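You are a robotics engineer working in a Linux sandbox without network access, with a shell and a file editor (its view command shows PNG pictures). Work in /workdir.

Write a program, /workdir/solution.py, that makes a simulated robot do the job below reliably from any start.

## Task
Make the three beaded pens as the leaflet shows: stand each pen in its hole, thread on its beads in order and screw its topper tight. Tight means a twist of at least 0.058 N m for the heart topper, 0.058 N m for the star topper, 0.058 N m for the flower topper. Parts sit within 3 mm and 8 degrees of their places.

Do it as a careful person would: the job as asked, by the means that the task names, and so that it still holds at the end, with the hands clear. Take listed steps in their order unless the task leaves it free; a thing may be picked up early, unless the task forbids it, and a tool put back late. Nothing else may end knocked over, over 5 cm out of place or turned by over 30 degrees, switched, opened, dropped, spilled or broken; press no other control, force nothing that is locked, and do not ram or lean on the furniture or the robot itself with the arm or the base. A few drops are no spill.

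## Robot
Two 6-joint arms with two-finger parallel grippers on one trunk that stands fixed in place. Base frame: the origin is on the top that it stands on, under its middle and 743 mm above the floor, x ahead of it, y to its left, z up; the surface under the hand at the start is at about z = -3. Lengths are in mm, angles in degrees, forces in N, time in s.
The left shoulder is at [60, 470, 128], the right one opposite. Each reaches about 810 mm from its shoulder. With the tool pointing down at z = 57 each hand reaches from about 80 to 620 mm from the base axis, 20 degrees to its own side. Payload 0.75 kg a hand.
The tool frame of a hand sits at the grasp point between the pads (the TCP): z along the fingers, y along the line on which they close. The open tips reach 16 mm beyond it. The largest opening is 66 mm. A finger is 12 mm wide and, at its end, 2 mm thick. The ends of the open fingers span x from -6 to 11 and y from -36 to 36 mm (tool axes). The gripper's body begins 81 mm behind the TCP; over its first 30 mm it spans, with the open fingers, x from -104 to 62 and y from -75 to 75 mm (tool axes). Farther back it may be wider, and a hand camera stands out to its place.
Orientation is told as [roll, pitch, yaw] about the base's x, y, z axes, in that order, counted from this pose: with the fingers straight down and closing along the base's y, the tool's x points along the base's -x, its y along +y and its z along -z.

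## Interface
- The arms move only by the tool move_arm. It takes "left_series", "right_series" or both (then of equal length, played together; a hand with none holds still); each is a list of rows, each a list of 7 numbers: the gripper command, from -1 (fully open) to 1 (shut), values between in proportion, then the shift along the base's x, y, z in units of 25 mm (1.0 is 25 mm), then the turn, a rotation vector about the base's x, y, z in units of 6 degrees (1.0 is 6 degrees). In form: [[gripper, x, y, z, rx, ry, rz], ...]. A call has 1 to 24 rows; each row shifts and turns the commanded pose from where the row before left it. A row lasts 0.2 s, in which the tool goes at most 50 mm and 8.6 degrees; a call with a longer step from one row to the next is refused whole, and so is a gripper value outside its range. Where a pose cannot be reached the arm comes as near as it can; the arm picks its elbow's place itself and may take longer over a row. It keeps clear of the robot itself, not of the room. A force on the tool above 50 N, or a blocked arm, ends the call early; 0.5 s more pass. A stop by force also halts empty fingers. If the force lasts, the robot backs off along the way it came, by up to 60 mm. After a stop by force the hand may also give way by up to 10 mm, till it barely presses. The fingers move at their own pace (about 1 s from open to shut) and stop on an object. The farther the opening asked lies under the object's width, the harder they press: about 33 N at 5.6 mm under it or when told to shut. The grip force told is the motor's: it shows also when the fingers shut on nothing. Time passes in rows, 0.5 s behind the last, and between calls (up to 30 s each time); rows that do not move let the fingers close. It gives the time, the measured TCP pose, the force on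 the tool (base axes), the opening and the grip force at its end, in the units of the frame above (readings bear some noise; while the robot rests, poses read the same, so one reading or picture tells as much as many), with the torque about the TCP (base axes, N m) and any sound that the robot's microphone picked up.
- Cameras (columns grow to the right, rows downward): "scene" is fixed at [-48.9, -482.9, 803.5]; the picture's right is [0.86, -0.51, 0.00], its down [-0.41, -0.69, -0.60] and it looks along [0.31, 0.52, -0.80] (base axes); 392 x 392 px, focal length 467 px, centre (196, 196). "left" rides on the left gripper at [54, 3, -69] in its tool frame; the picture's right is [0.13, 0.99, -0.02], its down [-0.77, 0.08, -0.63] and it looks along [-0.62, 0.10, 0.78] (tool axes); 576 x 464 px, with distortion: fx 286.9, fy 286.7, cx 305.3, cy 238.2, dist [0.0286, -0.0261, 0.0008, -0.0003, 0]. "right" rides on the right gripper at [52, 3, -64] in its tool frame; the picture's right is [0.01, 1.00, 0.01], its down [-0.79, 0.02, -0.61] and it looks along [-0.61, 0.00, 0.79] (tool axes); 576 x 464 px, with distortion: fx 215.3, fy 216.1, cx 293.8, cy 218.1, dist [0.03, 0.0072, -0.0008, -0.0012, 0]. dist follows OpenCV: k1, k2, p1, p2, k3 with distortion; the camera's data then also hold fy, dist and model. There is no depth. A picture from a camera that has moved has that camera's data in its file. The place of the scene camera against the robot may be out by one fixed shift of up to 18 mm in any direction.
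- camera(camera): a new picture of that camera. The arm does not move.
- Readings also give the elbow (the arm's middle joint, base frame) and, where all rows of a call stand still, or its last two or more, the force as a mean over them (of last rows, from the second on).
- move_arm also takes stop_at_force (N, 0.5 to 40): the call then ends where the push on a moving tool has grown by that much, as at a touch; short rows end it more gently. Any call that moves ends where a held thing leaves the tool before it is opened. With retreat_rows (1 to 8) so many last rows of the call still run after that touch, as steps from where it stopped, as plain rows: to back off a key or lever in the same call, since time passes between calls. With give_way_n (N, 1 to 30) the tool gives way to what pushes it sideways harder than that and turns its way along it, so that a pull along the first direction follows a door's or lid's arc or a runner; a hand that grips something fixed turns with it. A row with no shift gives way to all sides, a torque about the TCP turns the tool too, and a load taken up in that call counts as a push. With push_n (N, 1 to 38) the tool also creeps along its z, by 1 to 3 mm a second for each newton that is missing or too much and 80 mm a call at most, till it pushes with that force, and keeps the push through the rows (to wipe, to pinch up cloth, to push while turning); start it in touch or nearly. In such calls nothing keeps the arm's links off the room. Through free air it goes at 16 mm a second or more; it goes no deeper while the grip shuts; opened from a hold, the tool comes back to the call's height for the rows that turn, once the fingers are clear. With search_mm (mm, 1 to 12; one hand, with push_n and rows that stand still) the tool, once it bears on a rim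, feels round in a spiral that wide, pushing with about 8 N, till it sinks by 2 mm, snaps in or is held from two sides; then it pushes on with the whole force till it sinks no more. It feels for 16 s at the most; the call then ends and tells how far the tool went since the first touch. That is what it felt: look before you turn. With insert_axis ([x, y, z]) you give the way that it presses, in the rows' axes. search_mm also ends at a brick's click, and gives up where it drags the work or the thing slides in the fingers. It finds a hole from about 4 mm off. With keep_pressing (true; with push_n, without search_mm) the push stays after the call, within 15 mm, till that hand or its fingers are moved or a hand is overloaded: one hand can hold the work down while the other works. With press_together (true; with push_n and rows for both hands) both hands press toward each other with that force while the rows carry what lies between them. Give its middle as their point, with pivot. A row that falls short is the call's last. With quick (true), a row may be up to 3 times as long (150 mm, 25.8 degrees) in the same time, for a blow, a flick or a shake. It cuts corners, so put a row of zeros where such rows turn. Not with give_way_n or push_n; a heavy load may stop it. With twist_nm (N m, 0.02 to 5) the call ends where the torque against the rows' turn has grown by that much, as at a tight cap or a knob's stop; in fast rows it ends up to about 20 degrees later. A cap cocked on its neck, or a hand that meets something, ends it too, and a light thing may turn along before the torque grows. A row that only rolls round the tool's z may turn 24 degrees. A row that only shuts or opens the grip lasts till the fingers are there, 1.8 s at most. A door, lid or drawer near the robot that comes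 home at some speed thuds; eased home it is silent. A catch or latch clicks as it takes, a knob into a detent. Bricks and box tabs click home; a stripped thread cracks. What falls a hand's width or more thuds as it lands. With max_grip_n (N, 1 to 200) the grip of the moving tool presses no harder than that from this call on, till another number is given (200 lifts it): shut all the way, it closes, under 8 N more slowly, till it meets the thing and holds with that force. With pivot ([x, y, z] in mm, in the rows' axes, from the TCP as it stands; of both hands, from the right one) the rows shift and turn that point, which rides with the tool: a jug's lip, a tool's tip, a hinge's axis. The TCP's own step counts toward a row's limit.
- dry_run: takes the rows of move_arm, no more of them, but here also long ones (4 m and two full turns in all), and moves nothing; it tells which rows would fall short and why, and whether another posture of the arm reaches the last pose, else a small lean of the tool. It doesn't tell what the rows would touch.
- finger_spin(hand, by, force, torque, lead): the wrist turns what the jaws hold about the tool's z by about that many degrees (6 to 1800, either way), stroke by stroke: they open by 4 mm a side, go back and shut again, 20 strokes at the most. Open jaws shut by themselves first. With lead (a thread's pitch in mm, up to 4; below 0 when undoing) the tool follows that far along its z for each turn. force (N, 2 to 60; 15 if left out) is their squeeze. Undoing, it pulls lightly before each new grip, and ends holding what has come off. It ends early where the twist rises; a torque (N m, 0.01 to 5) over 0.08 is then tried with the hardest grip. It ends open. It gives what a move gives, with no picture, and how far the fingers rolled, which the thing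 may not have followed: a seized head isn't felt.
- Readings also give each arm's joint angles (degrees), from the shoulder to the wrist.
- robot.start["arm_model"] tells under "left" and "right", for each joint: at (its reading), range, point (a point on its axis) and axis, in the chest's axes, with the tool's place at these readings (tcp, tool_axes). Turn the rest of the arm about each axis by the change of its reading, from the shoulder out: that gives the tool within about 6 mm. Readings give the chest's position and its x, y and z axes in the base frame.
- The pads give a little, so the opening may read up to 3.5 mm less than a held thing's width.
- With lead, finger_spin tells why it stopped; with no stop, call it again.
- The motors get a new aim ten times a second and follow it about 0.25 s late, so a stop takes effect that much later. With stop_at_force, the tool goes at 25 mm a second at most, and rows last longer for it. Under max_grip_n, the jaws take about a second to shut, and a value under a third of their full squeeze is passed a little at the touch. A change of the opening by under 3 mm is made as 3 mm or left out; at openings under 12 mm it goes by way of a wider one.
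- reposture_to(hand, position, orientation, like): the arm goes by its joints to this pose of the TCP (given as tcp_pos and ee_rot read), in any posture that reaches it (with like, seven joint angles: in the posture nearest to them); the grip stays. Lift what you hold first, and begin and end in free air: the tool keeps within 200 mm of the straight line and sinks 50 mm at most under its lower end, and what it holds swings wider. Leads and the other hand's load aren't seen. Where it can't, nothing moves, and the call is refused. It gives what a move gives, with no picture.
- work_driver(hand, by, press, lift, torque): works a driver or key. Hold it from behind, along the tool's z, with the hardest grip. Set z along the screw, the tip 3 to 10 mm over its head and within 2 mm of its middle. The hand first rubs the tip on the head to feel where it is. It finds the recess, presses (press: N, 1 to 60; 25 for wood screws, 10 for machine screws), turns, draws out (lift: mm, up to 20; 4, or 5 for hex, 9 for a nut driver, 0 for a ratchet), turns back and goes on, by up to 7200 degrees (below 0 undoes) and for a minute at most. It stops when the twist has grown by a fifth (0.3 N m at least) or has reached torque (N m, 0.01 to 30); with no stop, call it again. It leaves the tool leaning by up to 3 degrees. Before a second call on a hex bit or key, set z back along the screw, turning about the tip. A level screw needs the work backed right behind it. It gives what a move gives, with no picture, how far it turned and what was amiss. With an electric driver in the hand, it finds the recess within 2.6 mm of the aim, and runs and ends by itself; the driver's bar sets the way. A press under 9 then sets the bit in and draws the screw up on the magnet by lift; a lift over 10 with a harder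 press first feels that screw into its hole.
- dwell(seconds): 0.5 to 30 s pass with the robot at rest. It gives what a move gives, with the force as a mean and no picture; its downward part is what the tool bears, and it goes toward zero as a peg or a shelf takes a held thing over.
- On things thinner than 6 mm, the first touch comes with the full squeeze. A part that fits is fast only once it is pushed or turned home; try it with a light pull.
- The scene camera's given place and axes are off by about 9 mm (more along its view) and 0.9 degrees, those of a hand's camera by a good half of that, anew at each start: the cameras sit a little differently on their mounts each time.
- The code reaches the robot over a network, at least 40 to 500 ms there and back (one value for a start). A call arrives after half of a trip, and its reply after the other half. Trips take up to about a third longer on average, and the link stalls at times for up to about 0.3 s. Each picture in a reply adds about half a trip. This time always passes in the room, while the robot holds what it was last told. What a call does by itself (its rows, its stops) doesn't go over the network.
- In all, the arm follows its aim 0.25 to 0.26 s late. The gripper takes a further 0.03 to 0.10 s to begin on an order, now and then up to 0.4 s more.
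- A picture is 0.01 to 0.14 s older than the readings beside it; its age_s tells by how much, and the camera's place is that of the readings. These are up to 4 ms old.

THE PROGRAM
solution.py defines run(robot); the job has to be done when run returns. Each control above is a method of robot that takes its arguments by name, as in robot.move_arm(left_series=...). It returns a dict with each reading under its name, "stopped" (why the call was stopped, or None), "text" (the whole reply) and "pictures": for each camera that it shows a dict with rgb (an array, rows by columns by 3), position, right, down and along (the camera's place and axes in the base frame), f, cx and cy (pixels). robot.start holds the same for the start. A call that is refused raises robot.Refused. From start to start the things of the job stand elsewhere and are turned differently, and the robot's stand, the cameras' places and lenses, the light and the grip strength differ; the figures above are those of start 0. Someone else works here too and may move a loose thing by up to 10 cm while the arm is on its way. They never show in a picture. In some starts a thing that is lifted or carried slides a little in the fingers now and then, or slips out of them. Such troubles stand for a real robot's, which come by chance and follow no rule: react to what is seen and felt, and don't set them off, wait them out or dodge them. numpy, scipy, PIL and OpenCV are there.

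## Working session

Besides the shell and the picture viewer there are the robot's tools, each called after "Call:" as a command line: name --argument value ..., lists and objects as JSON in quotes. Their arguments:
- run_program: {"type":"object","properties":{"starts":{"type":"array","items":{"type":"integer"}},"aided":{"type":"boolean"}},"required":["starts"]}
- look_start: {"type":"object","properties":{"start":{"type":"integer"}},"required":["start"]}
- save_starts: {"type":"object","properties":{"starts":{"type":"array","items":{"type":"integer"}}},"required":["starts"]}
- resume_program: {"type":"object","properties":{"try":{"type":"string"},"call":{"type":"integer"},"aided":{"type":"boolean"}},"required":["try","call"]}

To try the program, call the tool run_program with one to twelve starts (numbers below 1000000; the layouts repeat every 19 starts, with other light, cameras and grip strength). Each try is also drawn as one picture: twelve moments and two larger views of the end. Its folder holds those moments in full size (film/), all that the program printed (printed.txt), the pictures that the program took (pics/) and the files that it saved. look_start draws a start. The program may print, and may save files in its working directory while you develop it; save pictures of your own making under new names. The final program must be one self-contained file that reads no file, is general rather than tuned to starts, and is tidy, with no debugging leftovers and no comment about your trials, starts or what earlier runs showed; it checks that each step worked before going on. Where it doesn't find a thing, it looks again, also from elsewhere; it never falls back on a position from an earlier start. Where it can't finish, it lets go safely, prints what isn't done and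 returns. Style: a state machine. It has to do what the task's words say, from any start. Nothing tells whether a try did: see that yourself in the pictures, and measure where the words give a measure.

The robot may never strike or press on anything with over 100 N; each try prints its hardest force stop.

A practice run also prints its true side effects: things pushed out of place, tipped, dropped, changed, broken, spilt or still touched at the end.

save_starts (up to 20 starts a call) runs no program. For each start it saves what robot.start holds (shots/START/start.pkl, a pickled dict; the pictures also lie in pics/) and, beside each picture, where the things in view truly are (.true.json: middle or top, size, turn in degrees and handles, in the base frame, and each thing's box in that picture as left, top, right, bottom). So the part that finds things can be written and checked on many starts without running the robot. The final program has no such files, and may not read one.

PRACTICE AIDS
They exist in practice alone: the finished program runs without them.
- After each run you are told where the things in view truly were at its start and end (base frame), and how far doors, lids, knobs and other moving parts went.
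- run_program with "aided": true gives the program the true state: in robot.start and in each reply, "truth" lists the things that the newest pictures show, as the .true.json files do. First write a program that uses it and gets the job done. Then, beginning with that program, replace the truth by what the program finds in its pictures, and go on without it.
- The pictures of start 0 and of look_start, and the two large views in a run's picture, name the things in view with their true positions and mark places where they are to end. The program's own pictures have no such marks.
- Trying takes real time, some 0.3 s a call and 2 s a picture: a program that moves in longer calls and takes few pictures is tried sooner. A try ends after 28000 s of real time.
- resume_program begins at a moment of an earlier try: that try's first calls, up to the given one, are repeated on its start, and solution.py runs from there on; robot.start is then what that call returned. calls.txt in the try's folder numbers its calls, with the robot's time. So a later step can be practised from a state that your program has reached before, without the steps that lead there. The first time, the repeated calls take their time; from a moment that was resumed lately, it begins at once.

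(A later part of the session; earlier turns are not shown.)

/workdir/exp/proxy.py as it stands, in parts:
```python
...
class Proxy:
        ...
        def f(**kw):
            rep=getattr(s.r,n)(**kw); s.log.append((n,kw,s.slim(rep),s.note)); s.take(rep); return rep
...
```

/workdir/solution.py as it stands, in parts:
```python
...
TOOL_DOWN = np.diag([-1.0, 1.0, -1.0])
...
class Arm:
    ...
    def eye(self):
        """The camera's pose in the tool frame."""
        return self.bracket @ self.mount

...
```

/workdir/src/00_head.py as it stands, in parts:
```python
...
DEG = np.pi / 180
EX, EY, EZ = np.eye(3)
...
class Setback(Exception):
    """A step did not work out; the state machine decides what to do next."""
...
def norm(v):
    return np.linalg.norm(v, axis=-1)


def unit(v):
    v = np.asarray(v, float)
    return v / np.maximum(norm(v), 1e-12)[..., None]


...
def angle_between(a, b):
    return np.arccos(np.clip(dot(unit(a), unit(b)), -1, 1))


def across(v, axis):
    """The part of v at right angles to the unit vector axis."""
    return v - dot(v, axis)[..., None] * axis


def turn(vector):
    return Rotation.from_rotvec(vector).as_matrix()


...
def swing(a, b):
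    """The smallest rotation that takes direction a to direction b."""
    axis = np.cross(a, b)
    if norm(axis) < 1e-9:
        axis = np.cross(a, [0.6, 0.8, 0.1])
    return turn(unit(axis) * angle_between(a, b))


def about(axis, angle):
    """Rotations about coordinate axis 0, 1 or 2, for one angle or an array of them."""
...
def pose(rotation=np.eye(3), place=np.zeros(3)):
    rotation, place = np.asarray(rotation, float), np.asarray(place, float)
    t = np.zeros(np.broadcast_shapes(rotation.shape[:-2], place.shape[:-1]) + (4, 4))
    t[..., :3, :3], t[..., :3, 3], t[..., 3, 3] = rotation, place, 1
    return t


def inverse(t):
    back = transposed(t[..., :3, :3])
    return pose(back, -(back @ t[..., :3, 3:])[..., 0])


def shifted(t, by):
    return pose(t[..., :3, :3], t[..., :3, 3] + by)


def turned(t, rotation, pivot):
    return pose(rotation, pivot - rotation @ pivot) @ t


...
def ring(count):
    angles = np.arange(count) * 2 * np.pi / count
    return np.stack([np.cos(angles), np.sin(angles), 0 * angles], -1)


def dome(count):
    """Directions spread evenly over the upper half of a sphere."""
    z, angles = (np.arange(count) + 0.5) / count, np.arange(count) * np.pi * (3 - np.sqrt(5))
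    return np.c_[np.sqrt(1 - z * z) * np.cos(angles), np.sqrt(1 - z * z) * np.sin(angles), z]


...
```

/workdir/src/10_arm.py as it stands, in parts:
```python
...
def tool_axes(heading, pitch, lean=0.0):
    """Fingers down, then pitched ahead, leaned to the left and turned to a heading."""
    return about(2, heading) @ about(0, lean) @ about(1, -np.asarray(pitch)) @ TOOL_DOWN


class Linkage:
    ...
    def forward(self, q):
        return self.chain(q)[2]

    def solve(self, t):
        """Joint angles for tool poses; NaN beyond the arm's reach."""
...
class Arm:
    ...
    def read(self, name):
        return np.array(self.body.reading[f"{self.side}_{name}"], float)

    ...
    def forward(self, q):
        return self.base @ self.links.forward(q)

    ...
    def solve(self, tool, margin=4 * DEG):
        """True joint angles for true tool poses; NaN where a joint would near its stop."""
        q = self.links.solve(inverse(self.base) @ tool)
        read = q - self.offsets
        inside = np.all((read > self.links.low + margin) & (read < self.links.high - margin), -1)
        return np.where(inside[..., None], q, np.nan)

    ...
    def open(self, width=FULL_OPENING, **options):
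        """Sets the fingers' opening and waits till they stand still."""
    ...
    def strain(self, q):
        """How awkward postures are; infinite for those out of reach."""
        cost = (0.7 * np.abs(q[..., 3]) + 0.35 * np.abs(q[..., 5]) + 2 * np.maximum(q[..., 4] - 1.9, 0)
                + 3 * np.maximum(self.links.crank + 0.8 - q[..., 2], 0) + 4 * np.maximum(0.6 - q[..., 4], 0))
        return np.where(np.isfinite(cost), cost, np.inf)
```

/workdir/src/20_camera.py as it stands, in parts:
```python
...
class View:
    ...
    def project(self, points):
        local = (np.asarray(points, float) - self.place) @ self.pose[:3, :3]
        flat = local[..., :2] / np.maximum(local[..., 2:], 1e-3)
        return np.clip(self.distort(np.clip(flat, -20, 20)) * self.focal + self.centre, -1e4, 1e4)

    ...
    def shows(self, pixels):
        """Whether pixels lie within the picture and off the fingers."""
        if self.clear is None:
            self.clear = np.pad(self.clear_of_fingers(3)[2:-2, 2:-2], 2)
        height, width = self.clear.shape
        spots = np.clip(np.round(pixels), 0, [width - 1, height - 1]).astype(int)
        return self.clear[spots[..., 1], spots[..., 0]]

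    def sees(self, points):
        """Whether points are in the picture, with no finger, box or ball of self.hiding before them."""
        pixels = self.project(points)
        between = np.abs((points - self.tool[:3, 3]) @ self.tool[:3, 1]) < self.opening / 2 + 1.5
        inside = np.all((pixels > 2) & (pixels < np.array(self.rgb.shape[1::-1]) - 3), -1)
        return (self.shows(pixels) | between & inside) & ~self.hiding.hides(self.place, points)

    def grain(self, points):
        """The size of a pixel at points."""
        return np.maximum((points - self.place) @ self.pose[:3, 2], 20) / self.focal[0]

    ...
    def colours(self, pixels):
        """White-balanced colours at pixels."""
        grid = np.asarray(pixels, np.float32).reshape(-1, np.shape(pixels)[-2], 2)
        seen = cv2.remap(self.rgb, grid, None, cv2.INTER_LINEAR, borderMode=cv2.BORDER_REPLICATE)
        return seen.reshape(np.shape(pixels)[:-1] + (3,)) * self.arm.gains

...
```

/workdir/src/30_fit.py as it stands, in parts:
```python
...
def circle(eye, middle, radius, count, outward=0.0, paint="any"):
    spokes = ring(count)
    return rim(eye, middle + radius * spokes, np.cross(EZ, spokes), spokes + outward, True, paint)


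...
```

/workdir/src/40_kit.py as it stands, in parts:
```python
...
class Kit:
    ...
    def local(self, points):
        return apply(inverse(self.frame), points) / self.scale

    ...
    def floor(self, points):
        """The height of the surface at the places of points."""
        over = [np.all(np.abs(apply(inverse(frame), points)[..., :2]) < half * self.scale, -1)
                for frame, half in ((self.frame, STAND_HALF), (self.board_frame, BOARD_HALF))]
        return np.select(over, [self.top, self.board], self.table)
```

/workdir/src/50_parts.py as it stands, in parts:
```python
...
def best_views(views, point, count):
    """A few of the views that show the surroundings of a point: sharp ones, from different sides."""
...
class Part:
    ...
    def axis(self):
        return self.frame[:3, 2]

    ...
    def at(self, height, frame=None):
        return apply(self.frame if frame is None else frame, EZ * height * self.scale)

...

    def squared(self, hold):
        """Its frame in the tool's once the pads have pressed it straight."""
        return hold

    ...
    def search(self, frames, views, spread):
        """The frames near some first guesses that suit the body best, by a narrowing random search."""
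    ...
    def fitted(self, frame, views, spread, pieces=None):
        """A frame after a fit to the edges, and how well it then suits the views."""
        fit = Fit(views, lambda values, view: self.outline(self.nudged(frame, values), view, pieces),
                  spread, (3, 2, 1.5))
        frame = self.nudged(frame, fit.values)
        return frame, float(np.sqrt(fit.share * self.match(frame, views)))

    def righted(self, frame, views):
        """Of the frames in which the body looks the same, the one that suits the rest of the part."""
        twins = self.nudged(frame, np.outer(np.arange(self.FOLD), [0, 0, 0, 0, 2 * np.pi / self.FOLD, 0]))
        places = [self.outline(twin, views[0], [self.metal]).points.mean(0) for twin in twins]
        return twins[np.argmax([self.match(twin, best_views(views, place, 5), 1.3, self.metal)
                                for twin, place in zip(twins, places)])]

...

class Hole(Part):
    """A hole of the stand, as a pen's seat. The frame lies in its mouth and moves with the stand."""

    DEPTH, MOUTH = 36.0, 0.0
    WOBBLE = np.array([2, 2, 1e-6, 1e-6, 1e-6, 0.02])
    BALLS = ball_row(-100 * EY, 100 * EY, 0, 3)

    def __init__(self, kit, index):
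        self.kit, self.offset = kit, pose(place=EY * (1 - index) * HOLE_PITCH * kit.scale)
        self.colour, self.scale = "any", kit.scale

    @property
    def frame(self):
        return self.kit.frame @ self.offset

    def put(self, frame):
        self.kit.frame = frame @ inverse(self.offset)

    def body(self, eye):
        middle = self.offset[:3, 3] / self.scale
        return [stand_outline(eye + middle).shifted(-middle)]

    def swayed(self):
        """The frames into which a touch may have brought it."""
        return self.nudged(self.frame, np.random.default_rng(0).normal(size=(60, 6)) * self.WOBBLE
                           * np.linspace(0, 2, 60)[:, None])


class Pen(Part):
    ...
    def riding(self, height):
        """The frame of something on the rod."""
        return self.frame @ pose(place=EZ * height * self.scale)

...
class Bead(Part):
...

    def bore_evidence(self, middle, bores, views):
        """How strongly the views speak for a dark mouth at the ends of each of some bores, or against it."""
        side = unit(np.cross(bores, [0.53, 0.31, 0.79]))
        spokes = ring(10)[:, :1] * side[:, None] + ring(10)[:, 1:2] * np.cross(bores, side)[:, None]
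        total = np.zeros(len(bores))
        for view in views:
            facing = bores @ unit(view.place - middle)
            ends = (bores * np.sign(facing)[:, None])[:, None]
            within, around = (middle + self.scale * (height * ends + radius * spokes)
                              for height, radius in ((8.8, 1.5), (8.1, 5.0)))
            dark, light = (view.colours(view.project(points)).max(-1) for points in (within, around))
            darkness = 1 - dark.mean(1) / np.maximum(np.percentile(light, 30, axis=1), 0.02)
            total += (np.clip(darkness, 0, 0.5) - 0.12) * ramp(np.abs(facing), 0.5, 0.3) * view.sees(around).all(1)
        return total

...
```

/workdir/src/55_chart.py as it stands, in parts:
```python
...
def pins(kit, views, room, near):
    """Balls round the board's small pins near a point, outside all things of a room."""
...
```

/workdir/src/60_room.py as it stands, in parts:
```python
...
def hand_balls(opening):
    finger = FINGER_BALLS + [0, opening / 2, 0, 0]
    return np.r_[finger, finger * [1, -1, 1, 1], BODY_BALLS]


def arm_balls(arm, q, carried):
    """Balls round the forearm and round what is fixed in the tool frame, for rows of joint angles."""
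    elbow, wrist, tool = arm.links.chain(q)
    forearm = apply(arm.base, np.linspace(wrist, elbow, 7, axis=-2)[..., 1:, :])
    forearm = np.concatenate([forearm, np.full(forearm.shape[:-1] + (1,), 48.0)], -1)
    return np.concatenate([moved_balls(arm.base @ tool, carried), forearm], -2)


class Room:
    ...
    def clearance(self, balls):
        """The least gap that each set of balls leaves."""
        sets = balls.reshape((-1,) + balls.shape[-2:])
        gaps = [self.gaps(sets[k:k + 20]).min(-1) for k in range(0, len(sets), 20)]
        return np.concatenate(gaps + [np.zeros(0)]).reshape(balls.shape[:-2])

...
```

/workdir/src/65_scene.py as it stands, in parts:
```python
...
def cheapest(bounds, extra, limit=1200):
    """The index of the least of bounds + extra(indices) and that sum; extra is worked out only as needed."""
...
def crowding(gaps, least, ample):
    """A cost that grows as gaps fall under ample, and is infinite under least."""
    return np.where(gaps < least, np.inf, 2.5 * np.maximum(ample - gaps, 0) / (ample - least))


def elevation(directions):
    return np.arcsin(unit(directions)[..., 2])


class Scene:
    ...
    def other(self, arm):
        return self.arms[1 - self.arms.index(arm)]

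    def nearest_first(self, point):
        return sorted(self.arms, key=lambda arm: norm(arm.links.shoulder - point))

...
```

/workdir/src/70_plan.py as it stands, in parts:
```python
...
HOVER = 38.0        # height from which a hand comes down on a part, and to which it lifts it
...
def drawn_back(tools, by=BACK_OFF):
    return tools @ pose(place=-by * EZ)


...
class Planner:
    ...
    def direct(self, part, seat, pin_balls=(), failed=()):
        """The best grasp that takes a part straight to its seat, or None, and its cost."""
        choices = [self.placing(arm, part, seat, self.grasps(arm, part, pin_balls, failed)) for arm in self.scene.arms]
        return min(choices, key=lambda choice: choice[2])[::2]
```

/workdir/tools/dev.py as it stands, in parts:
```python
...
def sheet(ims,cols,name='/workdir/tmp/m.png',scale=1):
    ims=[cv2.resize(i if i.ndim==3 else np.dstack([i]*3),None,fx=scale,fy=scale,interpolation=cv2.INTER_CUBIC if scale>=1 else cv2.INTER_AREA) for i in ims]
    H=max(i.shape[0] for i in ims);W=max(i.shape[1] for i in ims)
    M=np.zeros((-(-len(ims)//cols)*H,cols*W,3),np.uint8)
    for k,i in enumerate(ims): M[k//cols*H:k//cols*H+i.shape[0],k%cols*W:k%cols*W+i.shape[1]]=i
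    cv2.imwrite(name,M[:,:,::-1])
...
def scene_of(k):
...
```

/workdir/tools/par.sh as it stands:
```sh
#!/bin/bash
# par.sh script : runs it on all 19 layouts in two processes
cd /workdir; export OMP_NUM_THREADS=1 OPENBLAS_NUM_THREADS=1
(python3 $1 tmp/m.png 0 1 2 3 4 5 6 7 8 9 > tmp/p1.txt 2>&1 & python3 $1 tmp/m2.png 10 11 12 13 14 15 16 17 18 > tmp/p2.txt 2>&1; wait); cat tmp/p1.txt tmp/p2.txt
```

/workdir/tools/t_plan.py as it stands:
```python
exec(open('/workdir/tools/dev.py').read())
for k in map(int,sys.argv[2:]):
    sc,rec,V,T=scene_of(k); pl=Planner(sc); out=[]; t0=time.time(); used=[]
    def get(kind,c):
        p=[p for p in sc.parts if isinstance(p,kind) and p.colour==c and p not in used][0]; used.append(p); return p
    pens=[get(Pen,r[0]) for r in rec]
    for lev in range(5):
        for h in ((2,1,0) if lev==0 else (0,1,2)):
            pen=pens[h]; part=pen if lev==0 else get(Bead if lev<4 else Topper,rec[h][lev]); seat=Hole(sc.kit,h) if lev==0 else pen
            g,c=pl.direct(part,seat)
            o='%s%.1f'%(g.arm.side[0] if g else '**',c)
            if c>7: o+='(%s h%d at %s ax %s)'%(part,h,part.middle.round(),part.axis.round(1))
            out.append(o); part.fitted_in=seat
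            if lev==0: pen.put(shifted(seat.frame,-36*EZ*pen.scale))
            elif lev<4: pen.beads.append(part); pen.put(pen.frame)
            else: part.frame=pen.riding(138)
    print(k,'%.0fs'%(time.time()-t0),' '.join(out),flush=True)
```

```bash
cd /workdir && python3 - <<'EOF'
p='/workdir/src/50_parts.py'; s=open(p).read()
s=s.replace('''    def squared(self, hold):
        """Its frame in''','''    def laid_flat(self):
        """Its axes after the least turn with which it rests on a level surface."""
        raise NotImplementedError

    def squared(self, hold):
        """Its frame in''')
s=s.replace('''    def squared(self, hold):
        return turned(hold, swing(hold[:3, 2]''','''    def laid_flat(self):
        return swing(self.axis, across(self.axis + 1e-3 * EX, EZ)) @ self.frame[:3, :3]

    def squared(self, hold):
        return turned(hold, swing(hold[:3, 2]''')
s=s.replace('''    def bore_evidence(''','''    def laid_flat(self):
        return self.frame[:3, :3]

    def bore_evidence(''')
s=s.replace('''    def squared(self, hold):
        pressed''','''    def laid_flat(self):
        face = self.frame[:3, 1]
        return swing(self.axis if self.axis[2] > 0.8 else face * np.copysign(1, face[2]), EZ) @ self.frame[:3, :3]

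    def squared(self, hold):
        pressed''')
s=s.replace('''

class Hole(Part):''','''
    def refound(self, views, spread, guesses=None):
        """Its frame after a small move, and how well that suits the views."""
        stayed = self.fitted(self.frame, views, spread)
        starts = self.search(self.frame[None] if guesses is None else guesses, views, spread)
        moved = max((self.fitted(frame, views, spread) for frame in starts), key=lambda result: result[1])
        return moved if moved[1] > stayed[1] + 0.02 else stayed


class Hole(Part):''')
s=s.replace('''    def righted(self, frame, views):
        middle, bores''','''    def bore_seen(self, views):
        return self.bore_evidence(self.middle, self.axis[None], views)[0] > 0.25

    def refound(self, views, spread, guesses=None):
        frame, score = super().refound(views, spread, guesses)
        bores = dome(900) @ frame[:3, :3].T
        evidence = self.bore_evidence(frame[:3, 3], bores, views) - 0.15 * angle_between(bores, frame[:3, 2])
        if evidence.max() < 0.2:
            return frame, score
        return self.fitted(turned(frame, swing(frame[:3, 2], bores[evidence.argmax()]), frame[:3, 3]), views, spread)

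    def righted(self, frame, views):
        middle, bores''')
s=s.replace('''    def squared(self, hold):
        """Its frame in''','''    def bore_seen(self, views):
        """Whether the views show which way it points."""
        return True

    def squared(self, hold):
        """Its frame in''').replace("bore_seen","axis_seen")
open(p,'w').write(s)

p='/workdir/src/70_plan.py'; s=open(p).read()
s=s.rstrip('\n')+'''

    def resting_places(self, part, toward):
        """Sets of frames, each turned round one spot, in which a part can be set down; the handiest spots first."""
        kit, room = self.scene.kit, self.scene.room([part], ground=False)
        spots = np.array(list(itertools.product(range(110, 480, 15), range(-390, 391, 15), [0.0])))
        spots[:, 2] = kit.floor(spots)
        level = np.all(kit.floor(spots[:, None] + 28 * ring(8)) == spots[:, 2:], 1) & (spots[:, 2] < kit.top)
        costs = (np.abs(norm(spots - toward.links.shoulder) - 370) + 0.15 * norm(spots - part.middle)
                 + 3 * np.maximum(70 - room.free(spots), 0) + np.where(level, 0, np.inf))
        axes = about(2, np.arange(0, 360, 30) * DEG) @ part.laid_flat()
        frames = pose(axes, -axes[..., 2] * part.MIDDLE * part.scale)
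        frames = shifted(frames, -EZ * np.min(part.balls(frames[0]) @ [0, 0, 1, -1]))
        while np.isfinite(costs.min()):
            spot = spots[costs.argmin()]
            balls = part.balls(shifted(frames, spot))
            free = (room.clearance(balls) > 8) & np.all(kit.floor(balls[..., :3]) == spot[2], -1)
            costs[norm(spots - spot) < (60 if free.any() else 1)] = np.inf
            if free.any():
                yield shifted(frames[free], spot)

    def setting_down(self, part, grasps, frame):
        """Of one arm's grasps the best one to set a part down in a frame, and its cost."""
        arm, room, ground = grasps[0].arm, self.scene.room([part], ground=False), self.scene.ground()
        tools = frame @ inverse(np.array([grasp.hold for grasp in grasps]))
        q = arm.solve(np.array([tools, shifted(tools, HOVER * EZ)]))

        def hindrance(some):
            balls = arm_balls(arm, q[0, some], hand_balls(grasps[0].width + 14))
            return crowding(room.clearance(balls), 1, 8) + np.where(ground.clearance(balls) < 0, np.inf, 0)

        best, cost = cheapest(np.array([grasp.cost for grasp in grasps]) + 0.6 * arm.strain(q).max(0), hindrance)
        return (None if best is None else grasps[best]), cost

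    def detour(self, part, seat, grasps_by_arm):
        """A grasp, and a frame in which to set a part down so that it can then be taken straight to its seat."""
        lying, best = part.frame, (None, None, np.inf)
        places = self.resting_places(part, self.scene.nearest_first(seat.middle)[0])
        try:
            for tried, frames in enumerate(list(itertools.islice(places, 8))):
                for frame, grasps in itertools.product(frames, filter(None, grasps_by_arm)):
                    grasp, cost = self.setting_down(part, grasps, frame)
                    if cost < best[2]:
                        part.frame = frame
                        best = min(best, (grasp, frame, cost + self.direct(part, seat)[1]), key=lambda way: way[2])
                if best[2] < 6 + 2 * tried:
                    break
        finally:
            part.frame = lying
        return best[:2]

    @staticmethod
    def over(arm, topper):
        """The posture in which an arm holds a topper's faces from above with most wrist roll ahead, or None."""
        point = topper.at(topper.MIDDLE)
        square = topper.frame[:3, :3] @ about(2, [0, np.pi]) @ TOOL_DOWN
        hinge = np.cross(EZ, unit(across(arm.links.shoulder - point, EZ)))
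        for tilt in np.arange(0, 8, 0.5) * DEG:
            axes = turn(hinge * tilt) @ square
            q = arm.solve(pose(axes, point - axes[..., 2] * PINCH[2]))
            q = q[q[:, 2] > arm.links.crank + 14 * DEG]
            if len(q):
                return q[np.argmin(q[:, 5] * arm.links.signs[5])]
        return None

    def screwing(self, pen, topper):
        """The arm that is to turn a topper, and the pose in which the other holds the pen's barrel."""
        headings, pitches, rolls, heights = np.array(list(itertools.product(
            np.arange(0, 360, 10) * DEG, np.arange(54, 97, 7) * DEG, (0, np.pi), (20, 28)))).T
        axes = tool_axes(headings, pitches) @ about(2, rolls)
        tools = pose(axes, pen.at(Hole.DEPTH + heights[:, None]) - axes @ (PINCH - 3 * EZ))
        for turner in self.scene.nearest_first(topper.middle):
            above, holder = self.over(turner, topper), self.scene.other(turner)
            if above is None:
                continue
            swept = arm_balls(turner, above + np.outer(np.arange(0, 360, 30) * DEG, np.eye(6)[5]), hand_balls(46))
            room = self.scene.room([pen], [swept[swept[..., 3] > 8] + [0, 0, 0, 6]])
            q = holder.solve(np.array([tools, drawn_back(tools)]))
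            steady = np.where(np.ptp(q, axis=0).max(-1) < 0.6, 0, np.inf)
            best, _ = cheapest(0.6 * holder.strain(q).max(0) + steady, lambda some: crowding(
                room.clearance(arm_balls(holder, q[:, some], hand_balls(34))).min(0), 1, 10))
            if best is not None:
                return turner, tools[best]
        raise Setback(f"the hands find no room to tighten the {topper}")

'''
open(p,'w').write(s)

p='/workdir/tools/t_plan.py'; s=open(p).read()
s=s.replace("            if c>7: o+=","""            if lev<4: o=''
            if c>6:
                t1=time.time();g,f=pl.detour(part,seat,[pl.grasps(a,part) for a in sc.arms]); o+='[%s %.0fs]'%(g and '%s %.1f %s'%(g.arm.side,g.cost,f[:3,3].round()),time.time()-t1)
            if 0: o+=""")
s=s.replace("            else: part.frame=pen.riding(138)\n","""            else:
                part.frame=pen.riding(138)
                try:
                    tu,tl=pl.screwing(pen,part); q=sc.other(tu).solve(tl); out.append('<%s p%.0f %s t%.1f>'%(tu.side[0],90+elevation(tl[:3,2])/DEG,(q[3:]/DEG).round().astype(int),90+elevation(tu.forward(pl.over(tu,part))[:3,2])/DEG))
                except Setback as e: out.append('**SCREW')
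""")
open(p,'w').write(s)
EOF
tools/par.sh tools/t_plan.py | tr -s ' '
```

```text
0 4s r2.9 <l p54 [-56 78 -76] t0.0> l2.8 <r p54 [-56 78 -76] t0.0> r2.9 <r p54 [-60 52 -91] t0.0>
1 4s l2.9 <l p61 [-59 89 -65] t0.0> **inf[None 0s] <r p61 [-78 51 -68] t0.0> **inf[None 0s] <r p61 [-70 55 -81] t0.0>
2 5s r3.2 <l p54 [54 82 66] t0.0> r4.6 <r p54 [51 93 68] t0.0> r2.7 **SCREW
3 4s l3.2 <l p54 [-57 74 -81] t0.0> l3.9 <l p54 [-57 76 -70] t0.0> **inf[None 0s] <r p54 [-57 72 -80] t0.0>
4 4s l3.8 <l p54 [-59 49 -95] t0.0> l3.2 <l p54 [-68 43 -82] t0.0> r1.2 <l p61 [-91 43 -57] t0.0>
5 4s **inf[None 0s] <l p68 [-78 54 -79] t0.0> l2.5 <l p54 [-57 70 -83] t0.0> r2.7 <l p54 [56 77 72] t3.5>
6 4s r2.6 <l p54 [-59 61 -85] t0.0> l2.9 <l p54 [-57 76 -73] t0.0> r2.6 <r p54 [-59 68 -78] t0.0>
7 4s l3.0 <l p82 [-113 61 142] t0.0> **inf[None 0s] <r p54 [-69 49 -72] t0.0> r0.7 <r p54 [-61 54 -84] t0.0>
8 3s r2.7 <l p54 [-58 71 -79] t0.0> l2.8 <r p54 [-57 76 -72] t0.0> r3.8 <r p54 [-59 62 -85] t0.0>
9 5s r2.7 <l p54 [-58 63 -85] t0.0> l2.7 <l p54 [-55 78 -73] t0.0> r7.2[right 1.7 [ 132. -113. -5.] 1s] <r p54 [-55 79 -75] t0.0>
10 3s **inf[right 3.8 [199. 187. -1.] 0s] <l p61 [-66 62 -82] t0.0> l3.2 <l p54 [-56 77 -77] t0.0> r2.9 <r p54 [-56 77 -76] t0.0>
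11 4s r3.2 <l p61 [-68 68 -72] t0.0> r2.9 <r p61 [-64 77 -69] t0.0> l2.7 <r p54 [-59 60 -86] t0.0>
12 3s l3.0 <l p61 [-74 52 -74] t0.0> l3.6 <l p61 [-74 59 -65] t0.0> r3.5 <r p61 [-62 82 -71] t0.0>
13 4s r2.8 <r p61 [-63 80 -70] t0.0> r3.2 <r p61 [-68 63 -78] t0.0> **inf[None 0s] <r p75 [-85 59 105] t0.0>
14 4s r2.8 <l p54 [-62 54 -85] t0.0> l3.0 <l p54 [-69 49 -74] t0.0> r3.6 <r p54 [-70 49 -73] t0.0>
15 5s r3.3 <l p61 [-87 45 -62] t0.0> r3.4 <r p54 [-72 49 -68] t0.0> r2.7 <r p54 [-65 52 -79] t0.0>
16 3s r3.2 <l p61 [-77 52 -69] t0.0> **inf[None 0s] <r p61 [-84 49 -59] t0.0> r2.4 <r p54 [-61 61 -79] t0.0>
17 5s r5.0 <l p61 [-81 51 -63] t0.0> l5.0 <r p54 [-68 49 -75] t0.0> r2.4 <r p61 [-76 45 -77] t0.0>
18 4s r2.3 <l p54 [-57 65 -88] t0.0> l2.9 <l p54 [-55 80 -74] t0.0> **inf[None 0s] <r p54 [-64 59 -74] t0.0>
```

```bash
cd /workdir && cat > tmp/a.py <<'EOF'
exec(open('/workdir/tools/dev.py').read())
ims=[]
for k in (0,3,5,8,10,13):
    sc,rec,V,T=scene_of(k); kit=sc.kit; t=time.time(); B=[]
    for x in(-70,0,70):
        for y in range(-240,241,80):
            c=kit.spot([x,y,-37]); vs=best_views(V,c,5)
            if len(vs)>1: B.append(pins(kit,vs,sc.room(ground=False),c))
    B=np.concatenate(B); print(time.time()-t)
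    x,y=np.meshgrid(np.arange(115,-115,-.8),np.arange(300,-300,-.8),indexing='ij');S=kit.spot(np.stack([x,y,0*x-38],-1))
    acc=np.zeros(x.shape+(3,));w=np.zeros(x.shape)
    for v in V:
        px=v.project(S);ww=v.sees(S)*v.shows(px)*unit(S-v.place)[...,2]**4/v.grain(S)**3;acc+=v.colours(px)*ww[...,None];w+=ww
    im=(acc/np.maximum(w,1e-9)[...,None]*230).clip(0,255).astype(np.uint8)
    for b in kit.local(B[::3,:3]): cv2.circle(im,(int((300-b[1])/.8),int((115-b[0])/.8)),7,(255,0,0),1)
    ims.append(im)
sheet(ims,2)
EOF
python3 tmp/a.py
```

```text
3.8737876415252686
3.8143861293792725
3.7303266525268555
3.7257180213928223
3.7268261909484863
3.6720046997070312
```

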